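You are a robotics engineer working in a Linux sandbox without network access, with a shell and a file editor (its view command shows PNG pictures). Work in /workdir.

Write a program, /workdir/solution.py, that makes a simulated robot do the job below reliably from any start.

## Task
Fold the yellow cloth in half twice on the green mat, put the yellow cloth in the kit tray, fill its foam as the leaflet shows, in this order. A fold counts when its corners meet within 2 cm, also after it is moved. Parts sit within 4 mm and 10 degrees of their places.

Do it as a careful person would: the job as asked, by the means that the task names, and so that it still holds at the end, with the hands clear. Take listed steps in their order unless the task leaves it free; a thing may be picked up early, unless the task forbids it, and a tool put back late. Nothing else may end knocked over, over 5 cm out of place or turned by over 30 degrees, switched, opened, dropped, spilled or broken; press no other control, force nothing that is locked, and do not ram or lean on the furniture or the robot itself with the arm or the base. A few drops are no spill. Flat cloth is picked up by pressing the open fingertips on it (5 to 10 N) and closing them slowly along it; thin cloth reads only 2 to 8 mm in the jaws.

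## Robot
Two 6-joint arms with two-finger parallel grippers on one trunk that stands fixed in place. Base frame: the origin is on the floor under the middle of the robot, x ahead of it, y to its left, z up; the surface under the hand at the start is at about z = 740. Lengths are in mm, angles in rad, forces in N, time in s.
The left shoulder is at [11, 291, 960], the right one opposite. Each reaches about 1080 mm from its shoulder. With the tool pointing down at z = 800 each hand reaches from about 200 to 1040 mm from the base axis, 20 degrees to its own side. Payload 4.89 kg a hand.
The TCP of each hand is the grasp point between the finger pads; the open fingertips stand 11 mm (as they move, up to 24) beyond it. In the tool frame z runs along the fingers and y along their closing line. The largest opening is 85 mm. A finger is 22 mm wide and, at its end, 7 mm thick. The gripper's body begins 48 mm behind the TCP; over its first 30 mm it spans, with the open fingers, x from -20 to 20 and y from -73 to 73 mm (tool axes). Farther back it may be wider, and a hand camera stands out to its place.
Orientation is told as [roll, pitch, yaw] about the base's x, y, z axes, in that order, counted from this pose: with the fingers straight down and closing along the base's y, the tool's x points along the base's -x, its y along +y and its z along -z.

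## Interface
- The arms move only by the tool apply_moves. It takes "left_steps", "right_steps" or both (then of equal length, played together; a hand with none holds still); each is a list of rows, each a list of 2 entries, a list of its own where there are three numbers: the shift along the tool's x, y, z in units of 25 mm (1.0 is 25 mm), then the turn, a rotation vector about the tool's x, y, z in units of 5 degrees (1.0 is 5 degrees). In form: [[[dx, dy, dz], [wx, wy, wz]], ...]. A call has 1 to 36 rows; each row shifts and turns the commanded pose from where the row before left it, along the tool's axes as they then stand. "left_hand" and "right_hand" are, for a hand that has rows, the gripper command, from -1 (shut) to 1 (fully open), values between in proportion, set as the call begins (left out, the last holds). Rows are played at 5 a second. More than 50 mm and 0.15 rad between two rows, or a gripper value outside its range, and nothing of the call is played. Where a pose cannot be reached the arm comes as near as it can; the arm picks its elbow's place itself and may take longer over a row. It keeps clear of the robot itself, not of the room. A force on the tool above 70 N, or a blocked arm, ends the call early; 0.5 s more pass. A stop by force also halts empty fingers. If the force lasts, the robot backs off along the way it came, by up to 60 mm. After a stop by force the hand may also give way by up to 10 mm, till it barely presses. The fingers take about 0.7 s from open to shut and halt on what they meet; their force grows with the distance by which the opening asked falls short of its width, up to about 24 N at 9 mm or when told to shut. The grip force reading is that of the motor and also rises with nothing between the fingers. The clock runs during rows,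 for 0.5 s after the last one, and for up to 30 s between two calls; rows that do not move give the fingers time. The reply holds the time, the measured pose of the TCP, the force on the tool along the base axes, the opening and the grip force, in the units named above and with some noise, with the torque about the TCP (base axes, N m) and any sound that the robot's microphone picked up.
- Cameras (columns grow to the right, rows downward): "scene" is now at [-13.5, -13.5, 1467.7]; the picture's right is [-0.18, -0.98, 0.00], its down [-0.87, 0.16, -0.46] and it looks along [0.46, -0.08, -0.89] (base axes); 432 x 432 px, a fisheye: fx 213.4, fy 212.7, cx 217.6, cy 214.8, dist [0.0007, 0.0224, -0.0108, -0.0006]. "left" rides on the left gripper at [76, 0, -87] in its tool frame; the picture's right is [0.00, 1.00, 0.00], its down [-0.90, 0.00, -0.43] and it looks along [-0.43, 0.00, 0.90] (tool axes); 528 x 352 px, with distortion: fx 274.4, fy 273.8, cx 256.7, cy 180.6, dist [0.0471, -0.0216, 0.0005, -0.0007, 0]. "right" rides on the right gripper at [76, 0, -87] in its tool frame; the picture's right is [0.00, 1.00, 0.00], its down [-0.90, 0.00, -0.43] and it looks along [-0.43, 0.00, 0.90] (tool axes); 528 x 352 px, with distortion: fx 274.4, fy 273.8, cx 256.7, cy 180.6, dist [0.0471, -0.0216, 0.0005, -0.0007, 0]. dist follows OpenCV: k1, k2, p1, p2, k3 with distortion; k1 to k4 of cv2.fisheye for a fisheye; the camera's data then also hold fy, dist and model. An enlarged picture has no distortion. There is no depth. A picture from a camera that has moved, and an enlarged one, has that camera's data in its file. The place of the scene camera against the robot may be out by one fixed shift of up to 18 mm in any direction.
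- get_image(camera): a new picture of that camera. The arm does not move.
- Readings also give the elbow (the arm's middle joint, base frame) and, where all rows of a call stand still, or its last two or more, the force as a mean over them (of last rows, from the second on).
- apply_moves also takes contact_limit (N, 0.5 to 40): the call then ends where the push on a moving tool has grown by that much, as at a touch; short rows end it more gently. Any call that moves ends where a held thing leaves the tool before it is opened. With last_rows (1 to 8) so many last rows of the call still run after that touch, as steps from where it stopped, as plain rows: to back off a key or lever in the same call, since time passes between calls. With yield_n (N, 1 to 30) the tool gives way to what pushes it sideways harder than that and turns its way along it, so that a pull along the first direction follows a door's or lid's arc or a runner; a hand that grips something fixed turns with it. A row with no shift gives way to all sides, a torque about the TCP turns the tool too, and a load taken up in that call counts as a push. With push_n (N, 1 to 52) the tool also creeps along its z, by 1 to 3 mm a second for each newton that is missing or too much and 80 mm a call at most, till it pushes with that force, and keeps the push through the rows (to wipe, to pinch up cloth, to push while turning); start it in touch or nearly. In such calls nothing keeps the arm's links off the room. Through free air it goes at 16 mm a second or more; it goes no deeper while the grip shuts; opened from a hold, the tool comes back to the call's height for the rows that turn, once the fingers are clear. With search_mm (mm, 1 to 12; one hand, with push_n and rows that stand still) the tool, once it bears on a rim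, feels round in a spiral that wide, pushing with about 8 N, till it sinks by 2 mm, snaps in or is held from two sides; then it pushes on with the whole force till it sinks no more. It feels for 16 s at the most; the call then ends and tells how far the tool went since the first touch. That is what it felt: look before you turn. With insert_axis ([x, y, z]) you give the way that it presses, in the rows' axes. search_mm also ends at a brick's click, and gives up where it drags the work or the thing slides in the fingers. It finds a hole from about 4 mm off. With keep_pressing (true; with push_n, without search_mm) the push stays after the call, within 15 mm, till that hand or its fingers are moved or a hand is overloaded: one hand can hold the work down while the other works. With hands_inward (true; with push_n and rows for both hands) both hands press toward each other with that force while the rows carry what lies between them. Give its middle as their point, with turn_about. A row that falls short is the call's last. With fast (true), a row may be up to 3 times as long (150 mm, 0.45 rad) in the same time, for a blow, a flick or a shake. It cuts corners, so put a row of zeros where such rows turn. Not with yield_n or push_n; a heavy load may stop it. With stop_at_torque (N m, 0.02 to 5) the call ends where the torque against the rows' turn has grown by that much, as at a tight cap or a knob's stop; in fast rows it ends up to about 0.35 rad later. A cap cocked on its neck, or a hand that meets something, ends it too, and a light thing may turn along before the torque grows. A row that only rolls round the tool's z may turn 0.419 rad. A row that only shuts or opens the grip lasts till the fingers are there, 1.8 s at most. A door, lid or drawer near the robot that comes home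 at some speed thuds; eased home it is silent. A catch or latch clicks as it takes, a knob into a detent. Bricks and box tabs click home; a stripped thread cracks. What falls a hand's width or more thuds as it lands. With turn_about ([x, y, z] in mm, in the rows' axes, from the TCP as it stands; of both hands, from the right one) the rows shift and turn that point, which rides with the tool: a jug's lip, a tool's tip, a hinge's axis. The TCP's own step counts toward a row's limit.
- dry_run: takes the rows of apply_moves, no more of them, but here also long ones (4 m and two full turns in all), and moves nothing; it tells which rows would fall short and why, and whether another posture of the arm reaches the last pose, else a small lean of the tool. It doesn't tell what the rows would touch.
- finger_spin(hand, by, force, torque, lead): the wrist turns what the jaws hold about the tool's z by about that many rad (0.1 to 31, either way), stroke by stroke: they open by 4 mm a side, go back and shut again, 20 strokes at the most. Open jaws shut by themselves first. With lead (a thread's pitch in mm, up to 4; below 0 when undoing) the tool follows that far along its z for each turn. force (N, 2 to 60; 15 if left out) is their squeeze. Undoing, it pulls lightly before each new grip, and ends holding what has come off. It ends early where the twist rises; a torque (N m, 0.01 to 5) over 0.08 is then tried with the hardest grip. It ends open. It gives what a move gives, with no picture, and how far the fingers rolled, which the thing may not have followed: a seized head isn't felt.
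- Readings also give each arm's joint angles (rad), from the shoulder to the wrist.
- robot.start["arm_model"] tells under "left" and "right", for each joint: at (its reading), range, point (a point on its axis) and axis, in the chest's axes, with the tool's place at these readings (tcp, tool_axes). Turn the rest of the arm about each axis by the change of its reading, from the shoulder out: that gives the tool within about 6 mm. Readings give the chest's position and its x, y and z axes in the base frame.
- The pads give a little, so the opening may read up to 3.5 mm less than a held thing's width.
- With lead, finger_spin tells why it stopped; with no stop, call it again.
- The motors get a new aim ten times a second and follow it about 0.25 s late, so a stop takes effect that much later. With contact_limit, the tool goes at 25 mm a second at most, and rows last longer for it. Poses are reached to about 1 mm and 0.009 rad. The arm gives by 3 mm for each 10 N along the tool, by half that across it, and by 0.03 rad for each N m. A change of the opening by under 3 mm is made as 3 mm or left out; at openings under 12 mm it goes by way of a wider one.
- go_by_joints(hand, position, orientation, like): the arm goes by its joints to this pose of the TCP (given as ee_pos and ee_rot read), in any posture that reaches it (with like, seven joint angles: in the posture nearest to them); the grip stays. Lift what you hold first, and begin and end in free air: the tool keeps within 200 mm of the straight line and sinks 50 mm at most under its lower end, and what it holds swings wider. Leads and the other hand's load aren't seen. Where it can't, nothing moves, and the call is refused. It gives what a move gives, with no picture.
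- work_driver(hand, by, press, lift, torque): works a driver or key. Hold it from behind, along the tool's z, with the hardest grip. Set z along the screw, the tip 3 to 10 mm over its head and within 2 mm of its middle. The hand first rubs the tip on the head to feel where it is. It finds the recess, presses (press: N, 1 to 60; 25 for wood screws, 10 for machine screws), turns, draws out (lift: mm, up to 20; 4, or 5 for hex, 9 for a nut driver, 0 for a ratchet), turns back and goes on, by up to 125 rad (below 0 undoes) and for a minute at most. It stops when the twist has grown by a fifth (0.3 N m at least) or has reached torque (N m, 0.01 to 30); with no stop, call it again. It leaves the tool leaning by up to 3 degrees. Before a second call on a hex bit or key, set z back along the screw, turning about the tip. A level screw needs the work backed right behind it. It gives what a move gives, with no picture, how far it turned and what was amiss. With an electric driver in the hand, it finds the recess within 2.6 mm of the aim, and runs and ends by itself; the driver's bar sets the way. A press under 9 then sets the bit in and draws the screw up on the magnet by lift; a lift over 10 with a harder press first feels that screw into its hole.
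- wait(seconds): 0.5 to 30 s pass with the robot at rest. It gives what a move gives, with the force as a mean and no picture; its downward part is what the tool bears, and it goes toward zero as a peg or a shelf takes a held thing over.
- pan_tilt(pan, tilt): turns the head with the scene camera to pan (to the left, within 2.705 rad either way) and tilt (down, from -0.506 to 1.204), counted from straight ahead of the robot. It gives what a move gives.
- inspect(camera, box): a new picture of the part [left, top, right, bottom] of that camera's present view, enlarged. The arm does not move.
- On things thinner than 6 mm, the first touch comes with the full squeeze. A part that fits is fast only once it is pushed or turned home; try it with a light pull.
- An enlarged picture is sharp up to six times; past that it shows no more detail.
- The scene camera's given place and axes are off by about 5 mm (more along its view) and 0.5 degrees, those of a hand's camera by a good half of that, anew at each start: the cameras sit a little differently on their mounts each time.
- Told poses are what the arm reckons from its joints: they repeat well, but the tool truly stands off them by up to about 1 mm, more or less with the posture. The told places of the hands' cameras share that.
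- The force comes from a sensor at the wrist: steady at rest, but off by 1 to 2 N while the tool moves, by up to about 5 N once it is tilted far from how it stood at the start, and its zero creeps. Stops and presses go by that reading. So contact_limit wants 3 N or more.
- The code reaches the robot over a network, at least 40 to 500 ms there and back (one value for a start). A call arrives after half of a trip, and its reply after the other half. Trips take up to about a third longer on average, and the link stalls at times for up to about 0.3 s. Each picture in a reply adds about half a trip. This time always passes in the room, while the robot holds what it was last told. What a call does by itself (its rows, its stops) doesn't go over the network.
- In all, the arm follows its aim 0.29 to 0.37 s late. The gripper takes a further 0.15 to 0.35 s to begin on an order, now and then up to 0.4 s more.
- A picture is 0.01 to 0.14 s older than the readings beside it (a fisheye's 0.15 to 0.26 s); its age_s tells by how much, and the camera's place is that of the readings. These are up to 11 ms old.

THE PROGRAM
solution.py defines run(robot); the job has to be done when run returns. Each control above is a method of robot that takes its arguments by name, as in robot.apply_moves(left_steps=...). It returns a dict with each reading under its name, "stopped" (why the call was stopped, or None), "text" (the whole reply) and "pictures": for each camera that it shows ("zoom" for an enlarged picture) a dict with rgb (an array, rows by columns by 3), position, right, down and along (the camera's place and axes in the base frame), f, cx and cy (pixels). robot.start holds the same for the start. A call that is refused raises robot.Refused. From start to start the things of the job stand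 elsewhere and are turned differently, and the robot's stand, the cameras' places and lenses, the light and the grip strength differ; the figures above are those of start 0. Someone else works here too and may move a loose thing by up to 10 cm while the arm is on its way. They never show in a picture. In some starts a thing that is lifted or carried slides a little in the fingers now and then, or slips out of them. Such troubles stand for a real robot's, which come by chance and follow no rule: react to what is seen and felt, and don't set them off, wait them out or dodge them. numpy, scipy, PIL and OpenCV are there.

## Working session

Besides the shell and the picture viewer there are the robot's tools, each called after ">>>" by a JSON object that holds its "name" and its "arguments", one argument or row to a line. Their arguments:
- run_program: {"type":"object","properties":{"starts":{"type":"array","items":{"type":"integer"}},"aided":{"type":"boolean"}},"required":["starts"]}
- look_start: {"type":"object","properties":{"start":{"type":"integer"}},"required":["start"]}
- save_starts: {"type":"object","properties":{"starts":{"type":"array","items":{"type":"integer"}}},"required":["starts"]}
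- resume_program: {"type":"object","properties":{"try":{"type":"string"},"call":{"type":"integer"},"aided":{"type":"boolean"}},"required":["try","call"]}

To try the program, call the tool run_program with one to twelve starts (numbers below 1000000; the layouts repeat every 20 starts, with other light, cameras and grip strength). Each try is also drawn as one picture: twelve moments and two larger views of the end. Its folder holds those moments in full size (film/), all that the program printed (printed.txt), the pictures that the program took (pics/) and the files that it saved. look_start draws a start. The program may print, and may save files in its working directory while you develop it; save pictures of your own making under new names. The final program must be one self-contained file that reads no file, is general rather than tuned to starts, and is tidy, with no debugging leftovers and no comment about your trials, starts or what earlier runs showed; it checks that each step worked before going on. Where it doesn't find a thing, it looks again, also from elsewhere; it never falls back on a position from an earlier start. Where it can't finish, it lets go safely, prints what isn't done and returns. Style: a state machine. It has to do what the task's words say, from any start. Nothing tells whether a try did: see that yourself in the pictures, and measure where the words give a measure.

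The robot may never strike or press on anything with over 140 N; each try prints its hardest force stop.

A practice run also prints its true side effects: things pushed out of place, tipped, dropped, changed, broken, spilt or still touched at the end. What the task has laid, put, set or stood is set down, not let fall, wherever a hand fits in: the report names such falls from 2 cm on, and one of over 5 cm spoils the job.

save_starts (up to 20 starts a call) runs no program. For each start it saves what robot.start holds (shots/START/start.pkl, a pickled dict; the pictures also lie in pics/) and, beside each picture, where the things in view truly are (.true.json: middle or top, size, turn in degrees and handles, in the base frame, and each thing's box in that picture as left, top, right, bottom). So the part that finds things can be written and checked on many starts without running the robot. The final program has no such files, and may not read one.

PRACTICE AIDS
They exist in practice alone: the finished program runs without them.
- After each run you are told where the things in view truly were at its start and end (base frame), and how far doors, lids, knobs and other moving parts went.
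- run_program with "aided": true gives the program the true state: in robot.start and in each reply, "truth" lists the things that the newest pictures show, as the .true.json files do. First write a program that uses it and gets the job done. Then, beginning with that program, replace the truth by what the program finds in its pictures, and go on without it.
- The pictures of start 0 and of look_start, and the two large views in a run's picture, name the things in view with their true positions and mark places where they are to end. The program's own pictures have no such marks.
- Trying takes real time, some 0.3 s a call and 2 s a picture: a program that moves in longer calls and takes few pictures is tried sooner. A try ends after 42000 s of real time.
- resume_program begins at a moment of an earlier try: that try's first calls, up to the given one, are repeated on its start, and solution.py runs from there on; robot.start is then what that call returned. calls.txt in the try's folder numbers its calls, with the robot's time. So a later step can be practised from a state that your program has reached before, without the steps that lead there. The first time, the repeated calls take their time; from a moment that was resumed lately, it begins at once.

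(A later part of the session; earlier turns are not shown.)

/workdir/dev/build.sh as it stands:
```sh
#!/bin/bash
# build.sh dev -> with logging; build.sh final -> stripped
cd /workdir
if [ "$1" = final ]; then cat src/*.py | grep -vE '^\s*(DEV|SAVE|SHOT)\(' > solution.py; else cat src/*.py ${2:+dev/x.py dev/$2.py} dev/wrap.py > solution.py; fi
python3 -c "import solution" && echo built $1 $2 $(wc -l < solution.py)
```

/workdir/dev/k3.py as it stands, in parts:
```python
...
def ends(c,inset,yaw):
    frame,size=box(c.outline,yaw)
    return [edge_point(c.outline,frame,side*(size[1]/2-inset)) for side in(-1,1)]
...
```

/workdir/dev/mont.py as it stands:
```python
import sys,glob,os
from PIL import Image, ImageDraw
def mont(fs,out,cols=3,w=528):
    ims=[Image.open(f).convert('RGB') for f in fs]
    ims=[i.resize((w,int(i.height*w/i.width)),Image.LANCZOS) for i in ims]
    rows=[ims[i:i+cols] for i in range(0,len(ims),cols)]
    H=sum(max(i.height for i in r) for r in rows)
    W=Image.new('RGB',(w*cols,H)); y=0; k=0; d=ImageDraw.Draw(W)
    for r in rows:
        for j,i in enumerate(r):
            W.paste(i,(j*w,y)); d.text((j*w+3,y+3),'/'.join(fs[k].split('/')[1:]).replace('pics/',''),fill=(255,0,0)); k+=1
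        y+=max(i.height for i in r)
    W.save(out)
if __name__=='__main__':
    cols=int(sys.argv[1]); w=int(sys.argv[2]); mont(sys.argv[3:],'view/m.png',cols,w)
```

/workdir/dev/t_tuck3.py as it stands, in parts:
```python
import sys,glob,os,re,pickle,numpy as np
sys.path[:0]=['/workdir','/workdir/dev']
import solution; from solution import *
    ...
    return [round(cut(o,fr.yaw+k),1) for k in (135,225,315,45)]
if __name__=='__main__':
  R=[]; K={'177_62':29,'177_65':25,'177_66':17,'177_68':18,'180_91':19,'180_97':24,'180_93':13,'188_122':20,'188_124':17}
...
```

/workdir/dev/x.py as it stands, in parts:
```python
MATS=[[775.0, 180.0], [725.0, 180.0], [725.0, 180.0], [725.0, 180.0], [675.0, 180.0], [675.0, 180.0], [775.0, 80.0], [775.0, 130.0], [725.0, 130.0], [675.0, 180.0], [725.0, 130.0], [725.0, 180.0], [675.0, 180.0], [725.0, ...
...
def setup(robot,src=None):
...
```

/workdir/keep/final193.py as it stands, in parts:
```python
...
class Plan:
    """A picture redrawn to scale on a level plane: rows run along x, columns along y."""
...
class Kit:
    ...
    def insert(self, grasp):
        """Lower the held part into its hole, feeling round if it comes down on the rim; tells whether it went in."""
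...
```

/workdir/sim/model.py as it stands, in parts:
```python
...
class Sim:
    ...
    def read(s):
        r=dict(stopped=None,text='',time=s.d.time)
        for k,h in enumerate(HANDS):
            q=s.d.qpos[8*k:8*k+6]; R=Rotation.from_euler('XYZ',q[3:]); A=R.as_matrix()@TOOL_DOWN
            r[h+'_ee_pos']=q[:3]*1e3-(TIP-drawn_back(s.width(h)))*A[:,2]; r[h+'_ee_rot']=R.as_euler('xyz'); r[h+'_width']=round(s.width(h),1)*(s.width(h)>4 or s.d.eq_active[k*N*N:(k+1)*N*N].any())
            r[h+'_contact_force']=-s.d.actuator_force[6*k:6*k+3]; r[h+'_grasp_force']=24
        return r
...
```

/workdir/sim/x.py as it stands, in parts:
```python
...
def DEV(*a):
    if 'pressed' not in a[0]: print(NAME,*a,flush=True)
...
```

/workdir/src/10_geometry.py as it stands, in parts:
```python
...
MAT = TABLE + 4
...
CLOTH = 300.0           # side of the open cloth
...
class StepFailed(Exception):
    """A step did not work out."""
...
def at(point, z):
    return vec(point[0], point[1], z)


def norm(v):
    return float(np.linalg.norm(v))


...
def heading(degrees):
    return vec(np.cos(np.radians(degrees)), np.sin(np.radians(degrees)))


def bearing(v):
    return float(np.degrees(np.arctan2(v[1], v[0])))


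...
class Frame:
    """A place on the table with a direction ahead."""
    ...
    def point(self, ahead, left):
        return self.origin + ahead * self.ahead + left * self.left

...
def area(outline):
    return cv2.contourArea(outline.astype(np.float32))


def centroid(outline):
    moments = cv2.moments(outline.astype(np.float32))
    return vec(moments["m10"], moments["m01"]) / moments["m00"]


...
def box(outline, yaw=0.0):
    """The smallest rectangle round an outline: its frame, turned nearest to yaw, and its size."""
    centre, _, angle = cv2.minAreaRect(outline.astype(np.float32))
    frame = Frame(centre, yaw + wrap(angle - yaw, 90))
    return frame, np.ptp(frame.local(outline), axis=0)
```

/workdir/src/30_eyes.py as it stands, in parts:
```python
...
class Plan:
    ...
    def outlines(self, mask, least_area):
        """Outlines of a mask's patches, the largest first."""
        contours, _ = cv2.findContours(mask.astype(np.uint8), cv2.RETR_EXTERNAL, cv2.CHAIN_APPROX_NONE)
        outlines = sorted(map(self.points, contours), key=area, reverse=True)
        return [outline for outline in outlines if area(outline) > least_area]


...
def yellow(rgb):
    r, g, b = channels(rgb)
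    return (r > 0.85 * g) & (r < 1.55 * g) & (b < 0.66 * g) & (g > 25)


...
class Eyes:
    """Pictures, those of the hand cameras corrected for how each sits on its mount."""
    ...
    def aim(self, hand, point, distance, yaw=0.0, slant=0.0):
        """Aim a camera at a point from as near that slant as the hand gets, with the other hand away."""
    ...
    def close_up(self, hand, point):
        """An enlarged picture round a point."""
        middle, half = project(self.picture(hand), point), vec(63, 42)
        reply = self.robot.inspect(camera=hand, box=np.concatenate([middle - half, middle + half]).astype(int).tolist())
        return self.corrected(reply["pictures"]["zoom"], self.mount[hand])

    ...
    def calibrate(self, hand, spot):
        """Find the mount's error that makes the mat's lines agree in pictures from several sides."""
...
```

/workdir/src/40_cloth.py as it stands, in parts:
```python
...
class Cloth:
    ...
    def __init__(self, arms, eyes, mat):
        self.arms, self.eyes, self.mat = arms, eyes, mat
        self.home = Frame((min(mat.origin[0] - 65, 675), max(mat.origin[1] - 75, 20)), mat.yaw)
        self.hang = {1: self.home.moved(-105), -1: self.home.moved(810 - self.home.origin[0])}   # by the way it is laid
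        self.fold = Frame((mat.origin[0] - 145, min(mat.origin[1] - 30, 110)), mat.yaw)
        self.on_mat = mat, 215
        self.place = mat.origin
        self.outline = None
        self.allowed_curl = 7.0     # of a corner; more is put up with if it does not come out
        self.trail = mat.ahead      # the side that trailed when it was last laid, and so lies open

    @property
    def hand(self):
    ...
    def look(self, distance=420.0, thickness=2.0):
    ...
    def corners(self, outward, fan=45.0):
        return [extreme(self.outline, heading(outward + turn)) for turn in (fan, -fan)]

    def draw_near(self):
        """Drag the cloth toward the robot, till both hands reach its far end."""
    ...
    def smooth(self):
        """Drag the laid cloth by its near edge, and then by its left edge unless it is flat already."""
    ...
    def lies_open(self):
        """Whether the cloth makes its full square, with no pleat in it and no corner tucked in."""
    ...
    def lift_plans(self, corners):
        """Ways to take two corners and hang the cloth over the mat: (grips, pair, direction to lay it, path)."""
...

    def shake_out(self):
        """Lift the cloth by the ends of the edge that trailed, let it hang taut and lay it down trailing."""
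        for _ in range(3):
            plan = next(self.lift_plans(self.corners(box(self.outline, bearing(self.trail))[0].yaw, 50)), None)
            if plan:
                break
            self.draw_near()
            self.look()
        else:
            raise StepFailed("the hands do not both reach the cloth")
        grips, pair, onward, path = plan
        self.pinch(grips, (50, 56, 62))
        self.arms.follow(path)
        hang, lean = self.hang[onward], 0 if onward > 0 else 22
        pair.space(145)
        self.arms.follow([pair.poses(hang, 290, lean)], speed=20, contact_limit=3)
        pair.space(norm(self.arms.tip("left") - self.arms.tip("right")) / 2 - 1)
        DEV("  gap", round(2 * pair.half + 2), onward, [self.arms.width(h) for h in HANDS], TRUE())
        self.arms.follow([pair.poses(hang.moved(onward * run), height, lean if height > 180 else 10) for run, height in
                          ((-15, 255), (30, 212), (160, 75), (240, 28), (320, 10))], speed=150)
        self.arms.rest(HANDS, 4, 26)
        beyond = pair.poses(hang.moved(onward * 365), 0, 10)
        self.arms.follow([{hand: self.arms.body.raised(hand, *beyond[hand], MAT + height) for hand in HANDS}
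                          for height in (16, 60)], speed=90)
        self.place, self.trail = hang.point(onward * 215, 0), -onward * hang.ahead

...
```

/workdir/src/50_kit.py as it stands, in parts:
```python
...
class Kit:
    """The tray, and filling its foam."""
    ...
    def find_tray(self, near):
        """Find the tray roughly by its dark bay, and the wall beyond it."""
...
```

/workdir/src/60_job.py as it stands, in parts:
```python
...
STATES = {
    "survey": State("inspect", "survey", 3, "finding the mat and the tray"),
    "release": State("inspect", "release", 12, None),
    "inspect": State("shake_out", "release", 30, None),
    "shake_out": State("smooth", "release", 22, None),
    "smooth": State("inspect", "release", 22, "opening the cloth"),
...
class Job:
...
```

View /workdir/view/m.png

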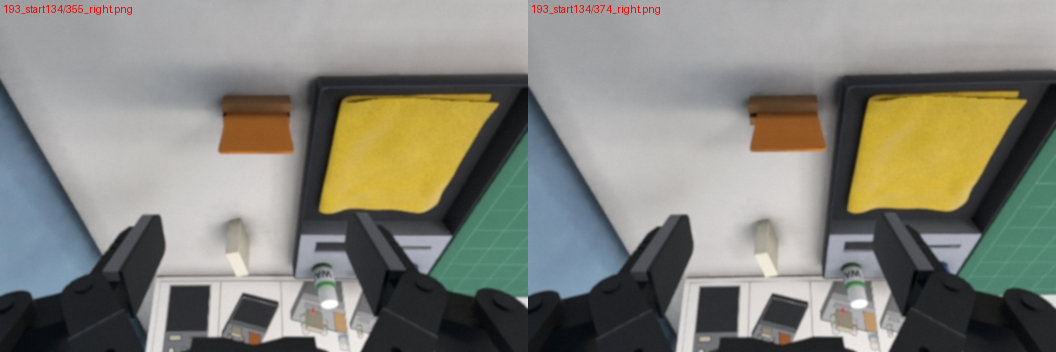

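```bash
cd /workdir; ls runs/194_start143/pics/*.png | xargs -n1 basename | tr '\n' ' '; cat src/30_eyes.py | head -120
```

```text
000_left.png 000_right.png 000_scene.png 003_scene.png 006_left.png 010_left.png 014_left.png 017_left.png 021_left.png 025_right.png 029_right.png 032_right.png 036_right.png 040_left.png 044_scene.png 047_right.png 051_left.png 054_left.png 068_left.png 098_left.png 101_left.png 130_left.png 133_left.png 159_left.png 162_left.png 189_left.png 192_left.png 219_left.png 231_left.png 243_left.png 268_left.png 271_left.png 296_left.png 309_left.png 319_left.png 344_left.png 347_left.png 374_left.png 387_left.png 399_left.png 424_left.png 427_left.png 453_left.png 465_left.png 477_left.png 499_left.png 502_left.png 524_left.png 537_left.png 549_left.png 573_left.png 576_left.png 599_left.png 612_left.png 624_left.png 649_left.png 652_left.png 677_left.png 689_left.png 701_left.png 725_left.png 728_left.png 751_left.png 763_left.png 775_left.png 798_left.png 801_left.png 826_left.png 838_left.png 850_left.png 874_left.png 877_left.png # ----------------------------------------------------------------- cameras

def project(picture, points):
    """Pixels of base-frame points."""
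    ray = np.asarray(points, float) - picture["position"]
    depth = ray @ picture["along"]
    ahead = depth > 1
    depth = np.where(ahead, depth, 1.0)
    x, y = ray @ picture["right"] / depth, ray @ picture["down"] / depth
    if picture.get("model") == "fisheye":
        radius = np.hypot(x, y) + 1e-9
        angle = np.arctan(radius)
        gain = angle * np.polyval([*picture["dist"][::-1], 1.0], angle ** 2) / radius
        x, y = x * gain, y * gain
    elif "dist" in picture:
        k1, k2, p1, p2, k3 = picture["dist"]
        r2 = np.minimum(x * x + y * y, 2.0)
        gain = np.polyval([k3, k2, k1, 1.0], r2)
        x, y = (x * gain + 2 * p1 * x * y + p2 * (r2 + 2 * x * x),
                y * gain + p1 * (r2 + 2 * y * y) + 2 * p2 * x * y)
    column = np.where(ahead, picture["cx"] + picture["f"] * x, -1e4)
    return np.stack([column, picture["cy"] + picture.get("fy", picture["f"]) * y], -1)


def sample(picture, points):
    """The colours that a picture shows at a grid of base-frame points, and which of them it shows at all."""
    pixels = project(picture, points).astype(np.float32)
    height, width = picture["rgb"].shape[:2]
    seen = ((pixels >= 0) & (pixels <= (width - 1, height - 1))).all(-1)
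    if "fingers" in picture:
        aside, below = picture["fingers"] * picture["f"]
        seen &= (np.abs(pixels[..., 0] - picture["cx"]) < aside) | (pixels[..., 1] - picture["cy"] < below)
    return cv2.remap(picture["rgb"].astype(np.float32), pixels, None, cv2.INTER_LINEAR), seen


class Plan:
    """A picture redrawn to scale on a level plane: rows run along x, columns along y."""

    def __init__(self, picture, centre, half, z, step=1.0):
        self.step = step
        self.origin = np.asarray(centre[:2], float) - half
        line = np.arange(int(2 * half / step) + 1) * step
        grid = np.broadcast_arrays(self.origin[0] + line[:, None], self.origin[1] + line[None, :], z)
        self.rgb, self.seen = sample(picture, np.stack(grid, -1))

    def points(self, cells):
        """Base-frame x, y of (column, row) cells."""
        return self.origin + np.asarray(cells, float).reshape(-1, 2)[:, ::-1] * self.step

    def outlines(self, mask, least_area):
        """Outlines of a mask's patches, the largest first."""
        contours, _ = cv2.findContours(mask.astype(np.uint8), cv2.RETR_EXTERNAL, cv2.CHAIN_APPROX_NONE)
        outlines = sorted(map(self.points, contours), key=area, reverse=True)
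        return [outline for outline in outlines if area(outline) > least_area]


def channels(rgb, blur=1.0):
    return cv2.split(cv2.GaussianBlur(rgb.astype(np.float32), (0, 0), blur) + 1)


def slopes(image):
    return [cv2.Sobel(image, cv2.CV_32F, order, 1 - order, scale=0.125) for order in (1, 0)]


def disc(diameter):
    return cv2.getStructuringElement(cv2.MORPH_ELLIPSE, (diameter, diameter))


def yellow(rgb):
    r, g, b = channels(rgb)
    return (r > 0.85 * g) & (r < 1.55 * g) & (b < 0.66 * g) & (g > 25)


def mat_green(rgb):
    r, g, b = channels(rgb, 2.0)
    return (g > 1.3 * r) & (g > 1.05 * b) & (g > 25)


def tray_dark(rgb):
    r, g, b = channels(rgb, 2.0)
    dark = (g < 0.6 * np.percentile(g, 90)) & (g > 2) & (np.maximum(g, b) < 1.45 * r)
    return cv2.morphologyEx(np.uint8(dark & ~mat_green(rgb)), cv2.MORPH_OPEN, disc(75))


class Eyes:
    """Pictures, those of the hand cameras corrected for how each sits on its mount."""

    CAMERA = vec(76, 0, -87 - TIP)      # from the fingertips, in the tool's axes
    SIGHT = unit(vec(-0.26, 0, 0.97))   # the middle of what it sees past the fingers
    FINGERS = vec(0.33, 0.15)           # open, they hide what is farther aside and down, in focal lengths

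    def __init__(self, robot, arms):
        self.robot, self.arms = robot, arms
        self.mount = {hand: np.zeros(6) for hand in HANDS}

    @staticmethod
    def view_axes(picture):
        return np.stack([picture[key] for key in ("right", "down", "along")], 1)

    def corrected(self, picture, mount):
        axes = self.view_axes(picture)
        right, down, along = (axes @ Rotation.from_rotvec(mount[3:], degrees=True).as_matrix()).T
        return dict(picture, position=picture["position"] + axes @ mount[:3], right=right, down=down, along=along)

    def picture(self, hand):
        return self.corrected(self.robot.get_image(camera=hand)["pictures"][hand], self.mount[hand])

    def aim(self, hand, point, distance, yaw=0.0, slant=0.0):
        """Aim a camera at a point from as near that slant as the hand gets, with the other hand away."""
        for lean, toward in product(range(0, 50, 5), ((self.arms.body.base[hand] - point)[:2], heading(90))):
            axes = leaned(tool(yaw, 15 - slant), toward, lean)
            tip = point - axes @ (self.CAMERA + distance * self.SIGHT)
            tip[2] = max(tip[2], HOVER)
            if self.arms.can_stand(hand, tip, axes):
                break
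        self.arms.travel({**self.arms.PARK, hand: (tip, axes)}, FULL_OPEN)
        self.arms.rest([hand], 1)

    def look(self, hand, point, distance, yaw=0.0, slant=0.0):
        self.aim(hand, point, distance, yaw, slant)
```

```bash
cd /workdir && cat > dev/seq.py <<'E'
import sys,glob,json,numpy as np,cv2
sys.path.insert(0,'/workdir')
from PIL import Image
import importlib.util
spec=importlib.util.spec_from_file_location('S','/workdir/keep/final193.py'); S=importlib.util.module_from_spec(spec); spec.loader.exec_module(S)
def load(f):
    j=json.load(open(f[:-4]+'.json')); p={k:(np.array(v,float) if isinstance(v,list) else v) for k,v in j.items()}
    p['rgb']=np.array(Image.open(f).convert('RGB')); return p
if __name__=='__main__':
    run=sys.argv[1]; a,b=int(sys.argv[2]),int(sys.argv[3]); w=int(sys.argv[4]) if len(sys.argv)>4 else 200; cols=1400//w
    fs=[f for f in sorted(glob.glob(f'runs/{run}/pics/*_left.png')) if a<=int(f.split('/')[-1].split('_')[0])<=b]
    ims=[]
    for f in fs:
        p=load(f); pl=S.Plan(p,(680,110),300,746,600/w)
        o=np.clip(pl.rgb,0,255).astype(np.uint8)[::-1,::-1,::-1][:w,:w].copy()
        cv2.putText(o,f.split('/')[-1].split('_')[0],(2,12),0,0.45,(0,0,255),1); ims.append(o)
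    while len(ims)%cols: ims.append(ims[0]*0)
    cv2.imwrite('view/m.png',np.vstack([np.hstack(ims[i:i+cols]) for i in range(0,len(ims),cols)]))
E
cat runs/194_start143/pics/098_left.json | head -c 600; python3 dev/seq.py 194_start143 50 630 200
```

```text
{"position": [703.6, 135.6, 1157.7], "right": [0.0092, 0.9973, -0.0739], "down": [0.9425, 0.0161, 0.334], "along": [0.3342, -0.0726, -0.9397], "f": 274.4, "cx": 256.7, "cy": 180.6, "fy": 273.8, "dist": [0.0471, -0.0216, 0.0005, -0.0007, 0], "model": "radial", "age_s": 0.048}
```

View /workdir/view/m.png

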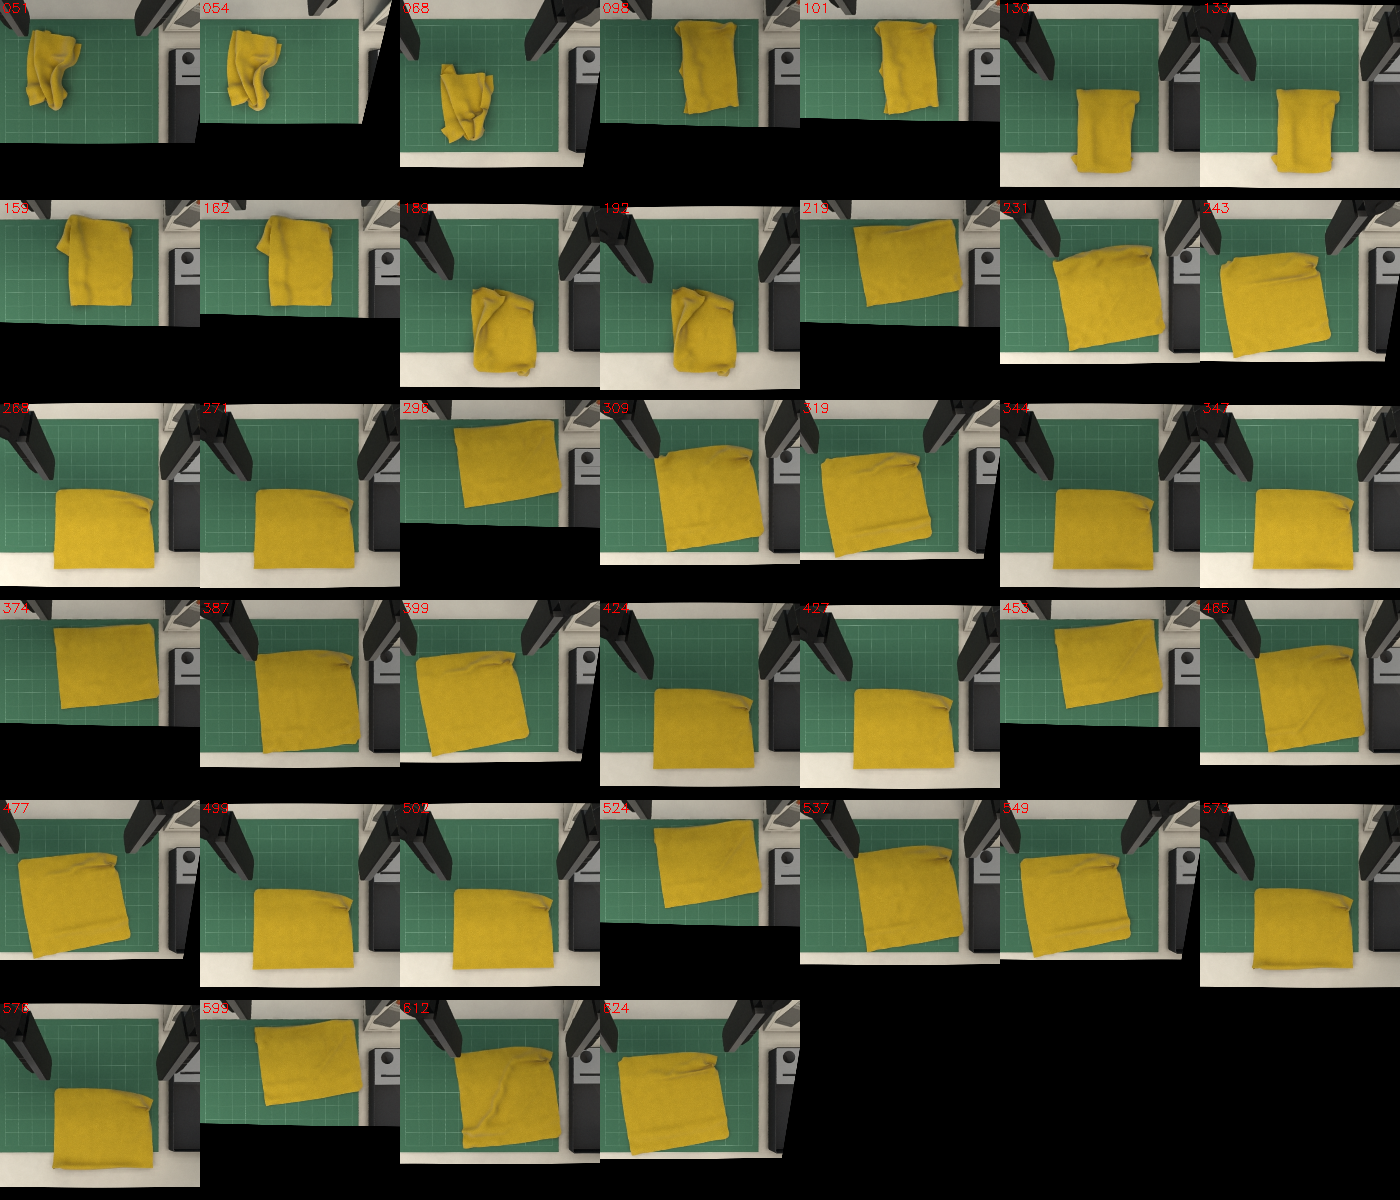

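```bash
cd /workdir && cat > dev/seq2.py <<'E'
import sys; sys.path.insert(0,'/workdir/dev')
from seq import *
run=sys.argv[1]; ims=[]
for n in sys.argv[2:]:
    p=load(f'runs/{run}/pics/{n}_left.png'); pl=S.Plan(p,(680,110),300,746,1)
    o=pl.outlines(S.yellow(pl.rgb),5000)[0]; c=S.centroid(o)
    pl=S.Plan(p,c,190,746,0.8); im=np.clip(pl.rgb,0,255).astype(np.uint8)[::-1,::-1,::-1].copy()
    cv2.putText(im,n+f' {S.box(o)[1].round()} {S.area(o)/9e4:.2f}',(2,14),0,0.55,(0,0,255),1); ims.append(im)
while len(ims)%3: ims.append(ims[0]*0)
cv2.imwrite('view/m.png',np.vstack([np.hstack(ims[i:i+3]) for i in range(0,len(ims),3)]))
E
python3 dev/seq2.py 194_start143 309 319 344 374 838 850; cat dev/callof.py
```

```text
import sys,glob,os
def table(d):
    n=sorted(int(os.path.basename(f).split('_')[0]) for f in glob.glob(d+'/pics/*.png'))
    n=[v for v in n if v]
    c=[int(l.split()[0]) for l in open(d+'/calls.txt') if 'get_image' in l or 'inspect' in l]
    return dict(zip(n,c[-len(n):]))
if __name__=='__main__':
    t=table('runs/'+sys.argv[1]); print({p:t[int(p)] for p in sys.argv[2:]})
```

View /workdir/view/m.png

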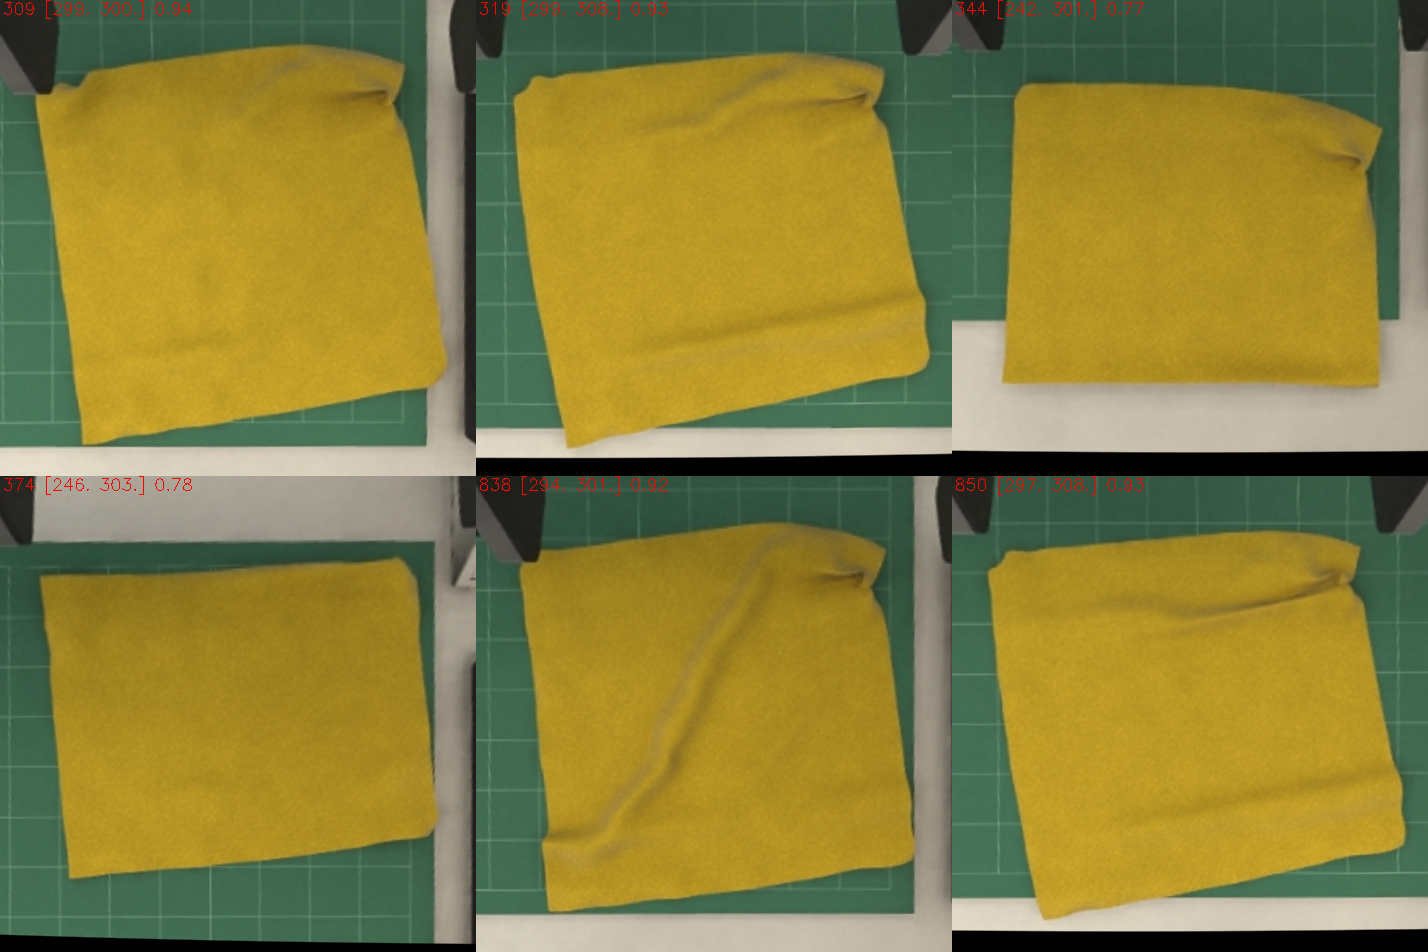

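```bash
cd /workdir && python3 dev/callof.py 194_start143 192 219 231 243 271 309 319
```

```text
{'192': 160, '219': 184, '231': 195, '243': 206, '271': 232, '309': 267, '319': 277}
```

```bash
cd /workdir && sed -n 120,200p src/30_eyes.py; grep -l mount122 dev/*.py; ls data | head -30; grep -n mount dev/t_tuck3.py
```

```text
        self.aim(hand, point, distance, yaw, slant)
        return dict(self.picture(hand), fingers=self.FINGERS)

    def close_up(self, hand, point):
        """An enlarged picture round a point."""
        middle, half = project(self.picture(hand), point), vec(63, 42)
        reply = self.robot.inspect(camera=hand, box=np.concatenate([middle - half, middle + half]).astype(int).tolist())
        return self.corrected(reply["pictures"]["zoom"], self.mount[hand])

    def survey(self, colour, least_area, near=(700, 0)):
        """The middle of the nearest patch of a colour on the table, found with the head camera."""
        self.arms.travel(self.arms.PARK)
        for pan, tilt in ((0.0, 0.9), (0.5, 0.8), (-0.5, 0.8)):
            self.robot.pan_tilt(pan=pan, tilt=tilt)
            plan = Plan(self.robot.get_image(camera="scene")["pictures"]["scene"], vec(700, 0), 520, MAT, 2.0)
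            middles = [centroid(cv2.convexHull(np.float32(outline))) for outline in plan.outlines(colour(plan.rgb), least_area)]
            if middles:
                return min(middles, key=lambda middle: norm(middle - near))
        raise StepFailed(f"nothing {colour.__name__.replace('_', ' ')} is in sight")

    def find_mat(self, place):
        for shift in (vec(-50, 0), vec(-90, 40), vec(-10, -40)):
            plan = Plan(self.look("left", at(place + shift, MAT), 430), place, 360, MAT, 2.0)
            patches = plan.outlines(mat_green(plan.rgb), 3000)
            if patches:
                mat, size = box(np.concatenate(patches))
                if size.min() > 1.2 * CLOTH:
                    return mat
        raise StepFailed("the mat's edges are not in sight")

    def calibrate(self, hand, spot):
        """Find the mount's error that makes the mat's lines agree in pictures from several sides."""
        self.mount[hand] = np.zeros(6)
        views = []
        for yaw, pitch, height in ((-120, 0, 110), (-60, 20, 210), (0, -10, 110), (60, 10, 130)):
            pose = at(spot, MAT + height), tool(SIDE[hand] * yaw, pitch)
            self.arms.travel({**self.arms.PARK, hand: pose}, 0, MAT + 110 if views else CLEAR)
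            self.arms.rest([hand], 1)
            picture = self.picture(hand)
            plan = Plan(picture, spot, 220, MAT, 0.5)
            views.append((picture, plan.points(self.crossings(plan))))

        def on_mat(picture, points, mount):
            new = self.corrected(picture, mount)
            rays = np.insert(points, 2, MAT, 1) - picture["position"]
            rays = rays @ self.view_axes(picture) @ self.view_axes(new).T
            return (new["position"] + rays * (MAT - new["position"][2]) / rays[:, 2:])[:, :2]

        pairs = [(i, j, np.argwhere(np.linalg.norm(views[i][1][:, None] - views[j][1], axis=2) < 22))
                 for i in range(len(views)) for j in range(i)]

        def misfit(mount):
            points = [on_mat(*view, mount) for view in views]
            errors = [points[i][match[:, 0]] - points[j][match[:, 1]] for i, j, match in pairs]
            return np.concatenate([np.concatenate(errors).ravel(), mount[:3] / 15, mount[3:] / 1.5])

        fit = least_squares(misfit, least_squares(misfit, np.zeros(6), loss="soft_l1").x, loss="cauchy", f_scale=0.3)
        DEV("calibrate", hand, fit.x.round(2).tolist(), len(fit.fun), np.sum(np.abs(fit.fun) < 0.5), np.median(np.abs(fit.fun)).round(3))
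        if np.sum(np.abs(fit.fun) < 0.5) < 40:
            raise StepFailed(f"the {hand} camera sees too little of the mat")
        self.mount[hand] = fit.x

    @staticmethod
    def crossings(plan):
        """The cells where the mat's lines cross."""
        grey = np.log(plan.rgb.sum(2) + 10)
        lines = cv2.GaussianBlur(grey, (0, 0), 3)
        xx, xy, yy = (cv2.Sobel(lines, cv2.CV_32F, 2 - order, order) for order in range(3))
        peak = -(xx + yy) / 2 - np.hypot((xx - yy) / 2, xy)
        on_mat = cv2.erode(mat_green(plan.rgb).astype(np.uint8), np.ones((31, 31)), borderValue=0) > 0
        tops = (peak == cv2.dilate(peak, np.ones((81, 81)))) & on_mat
        cells = []
        for row, column in np.argwhere(tops & (peak > 0.4 * np.max(peak[tops], initial=0))):
            near = lines[row - 1:row + 2, column - 1:column + 2]
            slope = vec(near[1, 2] - near[1, 0], near[2, 1] - near[0, 1]) / 2
            bend = vec(near[1, 2] + near[1, 0], near[2, 1] + near[0, 1]) - 2 * near[1, 1]
            cells.append(vec(column, row) - slope / bend)
        return cells


dev/n4.py
dev/n5.py
gaps.pkl
gaps5.pkl
look0.pkl
look1.pkl
look10.pkl
look11.pkl
look12.pkl
look13.pkl
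look14.pkl
look15.pkl
look16.pkl
look17.pkl
look18.pkl
look19.pkl
look2.pkl
look3.pkl
look4.pkl
look5.pkl
look6.pkl
look7.pkl
look8.pkl
look9.pkl
mount122.pkl
steps.pkl
steps2.pkl
```

```bash
cd /workdir && cat > dev/mountof.py <<'E'
import sys,pickle; sys.path.insert(0,'/workdir/dev')
from seq import *
from unittest.mock import MagicMock
run=sys.argv[1]; s=int(run.split('start')[1])
exec(open('dev/x.py').readline()); mat=S.Frame(np.array(MATS[s%20]),0)
e=S.Eyes(MagicMock(),MagicMock()); e.arms.PARK={}
for hand,spot,sl in(('left',(-90,-50),slice(2,6)),('right',(-100,-150),slice(1,5))):
    fs=iter(sorted(glob.glob(f'runs/{run}/pics/0??_{hand}.png'))[sl])
    e.picture=lambda h:load(next(fs)); e.calibrate(hand,mat.point(*spot))
print(e.mount); pickle.dump(e.mount,open(f'runs/{run}/mount.pkl','wb'))
E
python3 dev/mountof.py 194_start143
cat > dev/k1.py <<'E'

def run(robot):
    a,e,c,bay,s=setup(robot)
    c.look(); c.lies_open()
    q=c.corners(0)[1]; zs2=lambda n:cv2.imwrite(f'o{SPY.n:03d}_{n}.png',e.close_up('left',at(q+(-40,10),MAT))['rgb'][::-1,::-1,::-1])
    e.aim('left',at(q+(-40,10),MAT),200,70,35); zs2('knot')
    c.trail=heading(-90); c.shake_out(); c.look(); c.smooth(); c.look(); DEV(c.lies_open())
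E
bash dev/build.sh dev k1
```

```text
{'left': array([3.77478879, 1.97863935, 1.52110205, 0.13464831, 0.09170896,
       0.06137005]), 'right': array([-1.41567968e+00, -1.92490428e+00,  1.60114744e+00, -1.07860661e-03,
        9.04574466e-02, -1.29552801e-01])}
built dev k1 1771
```

>>> {"name": "resume_program", "arguments": {
  "try": "194_start143",
  "call": 277,
  "aided": true
}}

```text
start 143: the program ran to its end; ended at 656 s after 49 calls; force stops 0; side effects: none; picture: runs/195_start143/film.png
truly, at the start (base frame, mm): yellow cloth middle [759.0, 264.0, 759.0], its own corners [[720.0, 332.0, 761.0], [681.0, 265.0, 745.0], [849.0, 172.0, 746.0], [891.0, 317.0, 745.0]], 32% lying open; green mat top [725.0, 180.0, 744.0], turned 90.0 degrees; kit tray top [630.0, -190.0, 744.0], turned -90.0 degrees; blue spray bottle middle [647.0, -430.0, 789.0], turned -131.0 degrees; red primer bottle middle [664.0, -379.0, 774.0], turned -6.0 degrees; green wax tube middle [808.0, -373.0, 780.0], turned 58.0 degrees; pocket squeegee middle [559.0, -345.0, 789.0], turned -90.0 degrees; felt block middle [470.0, -422.0, 770.0], turned -134.0 degrees; kit tray middle [680.0, -190.0, 755.0], turned -90.0 degrees
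truly, at the end (base frame, mm): yellow cloth middle [680.0, 107.0, 746.0], its own corners [[528.0, -38.0, 749.0], [819.0, -38.0, 745.0], [812.0, 244.0, 762.0], [549.0, 253.0, 745.0]], 98% lying open; green mat top [725.0, 180.0, 744.0], turned 90.0 degrees; kit tray top [630.0, -190.0, 744.0], turned -90.0 degrees; blue spray bottle middle [647.0, -430.0, 789.0], turned -131.0 degrees; red primer bottle middle [664.0, -379.0, 774.0], turned -6.0 degrees; green wax tube middle [808.0, -373.0, 780.0], turned 58.0 degrees; pocket squeegee middle [559.0, -345.0, 789.0], turned -90.0 degrees; felt block middle [470.0, -422.0, 770.0], turned -134.0 degrees; kit tray middle [680.0, -190.0, 755.0], turned -90.0 degrees
```

```bash
cd /workdir && cat runs/195_start143/res.txt | cut -c1-200; python3 dev/mont.py 3 460 runs/195_start143/o*.png
```

```text
5 look 83254 [298. 307.] 10.2 [[511,310,749],[575,24,745],[811,58,745],[792,336,745]] top 763 sp 392
17   pressed {'left': 2.3, 'right': 1.3}
23   take {'left': (2.4, 40.1), 'right': (7.2, 17.5)} [[512,293,748],[569,41,745],[818,79,749],[801,328,745]] top 769 sp 373
25   gap 267 1.0 [2.4, 2.9] [[555,-33,810],[553,-38,1007],[580,247,1032],[566,217,820]] top 1051 sp 358
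31 look 71023 [251. 302.] -0.8508682250976562 [[662,-39,748],[862,-35,751],[889,248,745],[678,249,745]] top 766 sp 366
34 look 70929 [249. 302.] -1.1 [[662,-39,748],[862,-35,751],[889,248,745],[678,249,745]] top 766 sp 366
41   pressed {'left': 1.9, 'right': 1.3}
42   dragged [array([4.9, 1.1, 7.3]), array([ 6.7, -0.6,  8.6])] [[531,-38,750],[821,-38,745],[814,244,763],[554,253,745]] top 763 sp 400
46 look 86982 [303. 299.] -0.784820556640625 [[528,-38,749],[819,-38,745],[812,244,762],[549,253,745]] top 762 sp 400
46   diagonals 810.5 across 295.2 spans [298. 292. 301. 285. 299.] tuck [9.6, 0.4, 7.4, 0.4]
49 look 86982 [303. 299.] -0.7920608520507812 [[528,-38,749],[819,-38,745],[812,244,762],[549,253,745]] top 762 sp 400
49   diagonals 809.1 across 295.1 spans [297. 293. 301. 285. 299.] tuck [9.6, 0.4, 7.4, 1.8]
49 True
```

View /workdir/view/m.png

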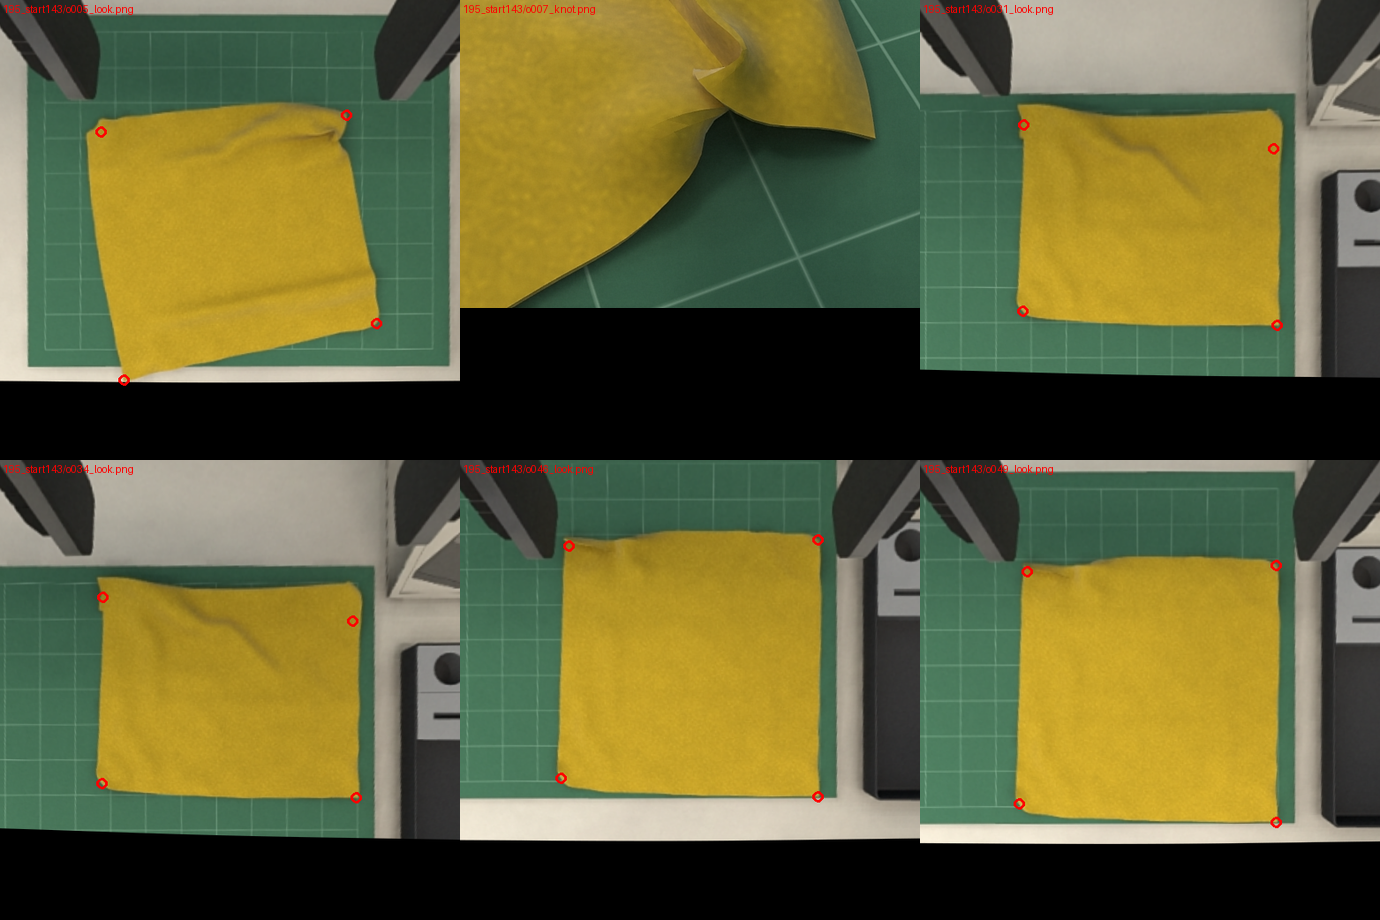

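```bash
cd /workdir && diff -r src keep/src193; head -40 src/10_geometry.py; python3 - <<'E'
import re
p='/workdir/src/40_cloth.py'; s=open(p).read()
s=s.replace('''        self.trail = mat.ahead      # the side that trailed when it was last laid, and so lies open
''','''        self.trail = mat.ahead      # the side that trailed when it was last laid, and so lies open
        self.shakes = 0             # by the same two opposite edges
''')
s=s.replace('''    def shake_out(self):
        """Lift the cloth by the ends of the edge that trailed, let it hang taut and lay it down trailing."""
        for _ in range(3):
            plan = next(self.lift_plans(self.corners(box(self.outline, bearing(self.trail))[0].yaw, 50)), None)
            if plan:
                break
            self.draw_near()
            self.look()
        else:
            raise StepFailed("the hands do not both reach the cloth")
        grips, pair, onward, path = plan
''','''    def plan_lift(self):
        """Take the edge that trailed; when that has not helped, the shorter side, so that a pleat in it is pulled out."""
        self.shakes += 1
        if self.shakes >= (4 if area(self.outline) > 0.85 * CLOTH ** 2 else 8):
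            sides = [self.corners(box(self.outline, outward)[0].yaw, 50) for outward in (90, -90)]
            for corners in sorted(sides, key=lambda ends: norm(ends[0] - ends[1])):
                for plan in self.lift_plans(corners):
                    self.shakes = 1
                    return plan
        for _ in range(3):
            for plan in self.lift_plans(self.corners(box(self.outline, bearing(self.trail))[0].yaw, 50)):
                return plan
            self.draw_near()
            self.look()
        raise StepFailed("the hands do not both reach the cloth")

    def shake_out(self):
        """Lift the cloth by the ends of one edge, let it hang taut and lay it down trailing."""
        grips, pair, onward, path = self.plan_lift()
''')
open(p,'w').write(s)
E
diff -r src keep/src193 | head -50
```

```text
"""Fold the yellow cloth twice, lay it in the kit tray and fill the tray's foam.

Lengths are in mm and angles in degrees. A pose is (tip, axes): the point between
the shut fingertips and the tool's axes, both in the base frame.
"""
from collections import Counter, namedtuple
from contextlib import suppress
from itertools import product

import cv2
import numpy as np
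from scipy.optimize import least_squares
from scipy.spatial.transform import Rotation

HANDS = ("left", "right")
SIDE = {"left": 1.0, "right": -1.0}
UP = np.array([0.0, 0.0, 1.0])
TOOL_DOWN = np.diag([-1.0, 1.0, -1.0])
FULL_OPEN = 85.0
TIP = 24.0              # shut fingertips beyond the TCP
ROW_TIME = 0.2
MAX_ROWS = 36
STILL = [[0, 0, 0], [0, 0, 0]]
STIFFNESS = 3.3         # of the arm along the tool, N/mm

TABLE = 740.0
MAT = TABLE + 4
FOAM = TABLE + 30
CLOTH = 300.0           # side of the open cloth
HOVER = TABLE + 120     # fingertips stand over everything on the table from here up
CLEAR = TABLE + 170     # and travel at this height


class StepFailed(Exception):
    """A step did not work out."""


class HoldLost(StepFailed):
    """What the fingers held has left them."""

diff -r src/40_cloth.py keep/src193/40_cloth.py
119d118
<         self.shakes = 0             # by the same two opposite edges
288,296c287,288
<     def plan_lift(self):
<         """Take the edge that trailed; when that has not helped, the shorter side, so that a pleat in it is pulled out."""
<         self.shakes += 1
<         if self.shakes >= (4 if area(self.outline) > 0.85 * CLOTH ** 2 else 8):
<             sides = [self.corners(box(self.outline, outward)[0].yaw, 50) for outward in (90, -90)]
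<             for corners in sorted(sides, key=lambda ends: norm(ends[0] - ends[1])):
<                 for plan in self.lift_plans(corners):
<                     self.shakes = 1
<                     return plan
---
>     def shake_out(self):
>         """Lift the cloth by the ends of the edge that trailed, let it hang taut and lay it down trailing."""
298,299c290,292
<             for plan in self.lift_plans(self.corners(box(self.outline, bearing(self.trail))[0].yaw, 50)):
<                 return plan
---
>             plan = next(self.lift_plans(self.corners(box(self.outline, bearing(self.trail))[0].yaw, 50)), None)
>             if plan:
>                 break
302,306c295,297
<         raise StepFailed("the hands do not both reach the cloth")
< 
<     def shake_out(self):
<         """Lift the cloth by the ends of one edge, let it hang taut and lay it down trailing."""
<         grips, pair, onward, path = self.plan_lift()
---
>         else:
>             raise StepFailed("the hands do not both reach the cloth")
>         grips, pair, onward, path = plan
```

```bash
cd /workdir && cat > dev/k2.py <<'E'

STATES['stow']=STATES['stow']._replace(next=None)
def _survey(self):
    a,e,c,bay,s=setup(self.arms.robot); self.arms,self.eyes,self.cloth=a,e,c; self.kit=Kit(a,e)
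    c.trail=-c.mat.ahead; c.shakes=3; self.kit.find_tray(c.mat)
Job.survey=_survey
E
cat > dev/k3.py <<'E'

STATES['stow']=STATES['stow']._replace(next=None)
_insp=Job.inspect
def _inspect(self):
    r=_insp(self)
    if r and not hasattr(self,'forced'):
        self.forced=True; c=self.cloth; s=int(_os.getcwd().split('start')[-1]); out=90 if s%2 else -90
        plan=next(c.lift_plans(c.corners(box(c.outline,out)[0].yaw,50)),None)
        DEV('FORCED side',out,plan and plan[2],plan and plan[1].yaws)
        if plan:
            old=c.plan_lift
            def once(): c.plan_lift=old; c.shakes=1; return plan
            c.plan_lift=once; return 'shake_out'
    return r
Job.inspect=_inspect
E
bash dev/build.sh dev k2
```

```text
built dev k2 1779
```

>>> {"name": "resume_program", "arguments": {
  "try": "194_start143",
  "call": 277,
  "aided": true
}}

```text
start 143: the program ran to its end; ended at 2447 s after 913 calls; force stops 0; side effects: none; picture: runs/196_start143/film.png
truly, at the start (base frame, mm): yellow cloth middle [759.0, 264.0, 759.0], its own corners [[720.0, 332.0, 761.0], [681.0, 265.0, 745.0], [849.0, 172.0, 746.0], [891.0, 317.0, 745.0]], 32% lying open; green mat top [725.0, 180.0, 744.0], turned 90.0 degrees; kit tray top [630.0, -190.0, 744.0], turned -90.0 degrees; blue spray bottle middle [647.0, -430.0, 789.0], turned -131.0 degrees; red primer bottle middle [664.0, -379.0, 774.0], turned -6.0 degrees; green wax tube middle [808.0, -373.0, 780.0], turned 58.0 degrees; pocket squeegee middle [559.0, -345.0, 789.0], turned -90.0 degrees; felt block middle [470.0, -422.0, 770.0], turned -134.0 degrees; kit tray middle [680.0, -190.0, 755.0], turned -90.0 degrees
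truly, at the end (base frame, mm): yellow cloth middle [622.0, -190.0, 751.0], its own corners [[693.0, -131.0, 765.0], [689.0, -135.0, 762.0], [686.0, -129.0, 758.0], [672.0, -118.0, 750.0]], 24% lying open; green mat top [725.0, 180.0, 744.0], turned 90.0 degrees; kit tray top [630.0, -190.0, 744.0], turned -90.0 degrees; blue spray bottle middle [647.0, -430.0, 789.0], turned -131.0 degrees; red primer bottle middle [664.0, -379.0, 774.0], turned -6.0 degrees; green wax tube middle [808.0, -373.0, 780.0], turned 58.0 degrees; pocket squeegee middle [559.0, -345.0, 789.0], turned -90.0 degrees; felt block middle [470.0, -422.0, 770.0], turned -134.0 degrees; kit tray middle [680.0, -190.0, 755.0], turned -90.0 degrees; wax tin middle [480.0, 735.0, 748.0], turned -100.0 degrees; brush middle [580.0, 745.0, 749.0], turned -96.0 degrees
stow: the fingers do not get under the folded cloth
The kit is packed.
```

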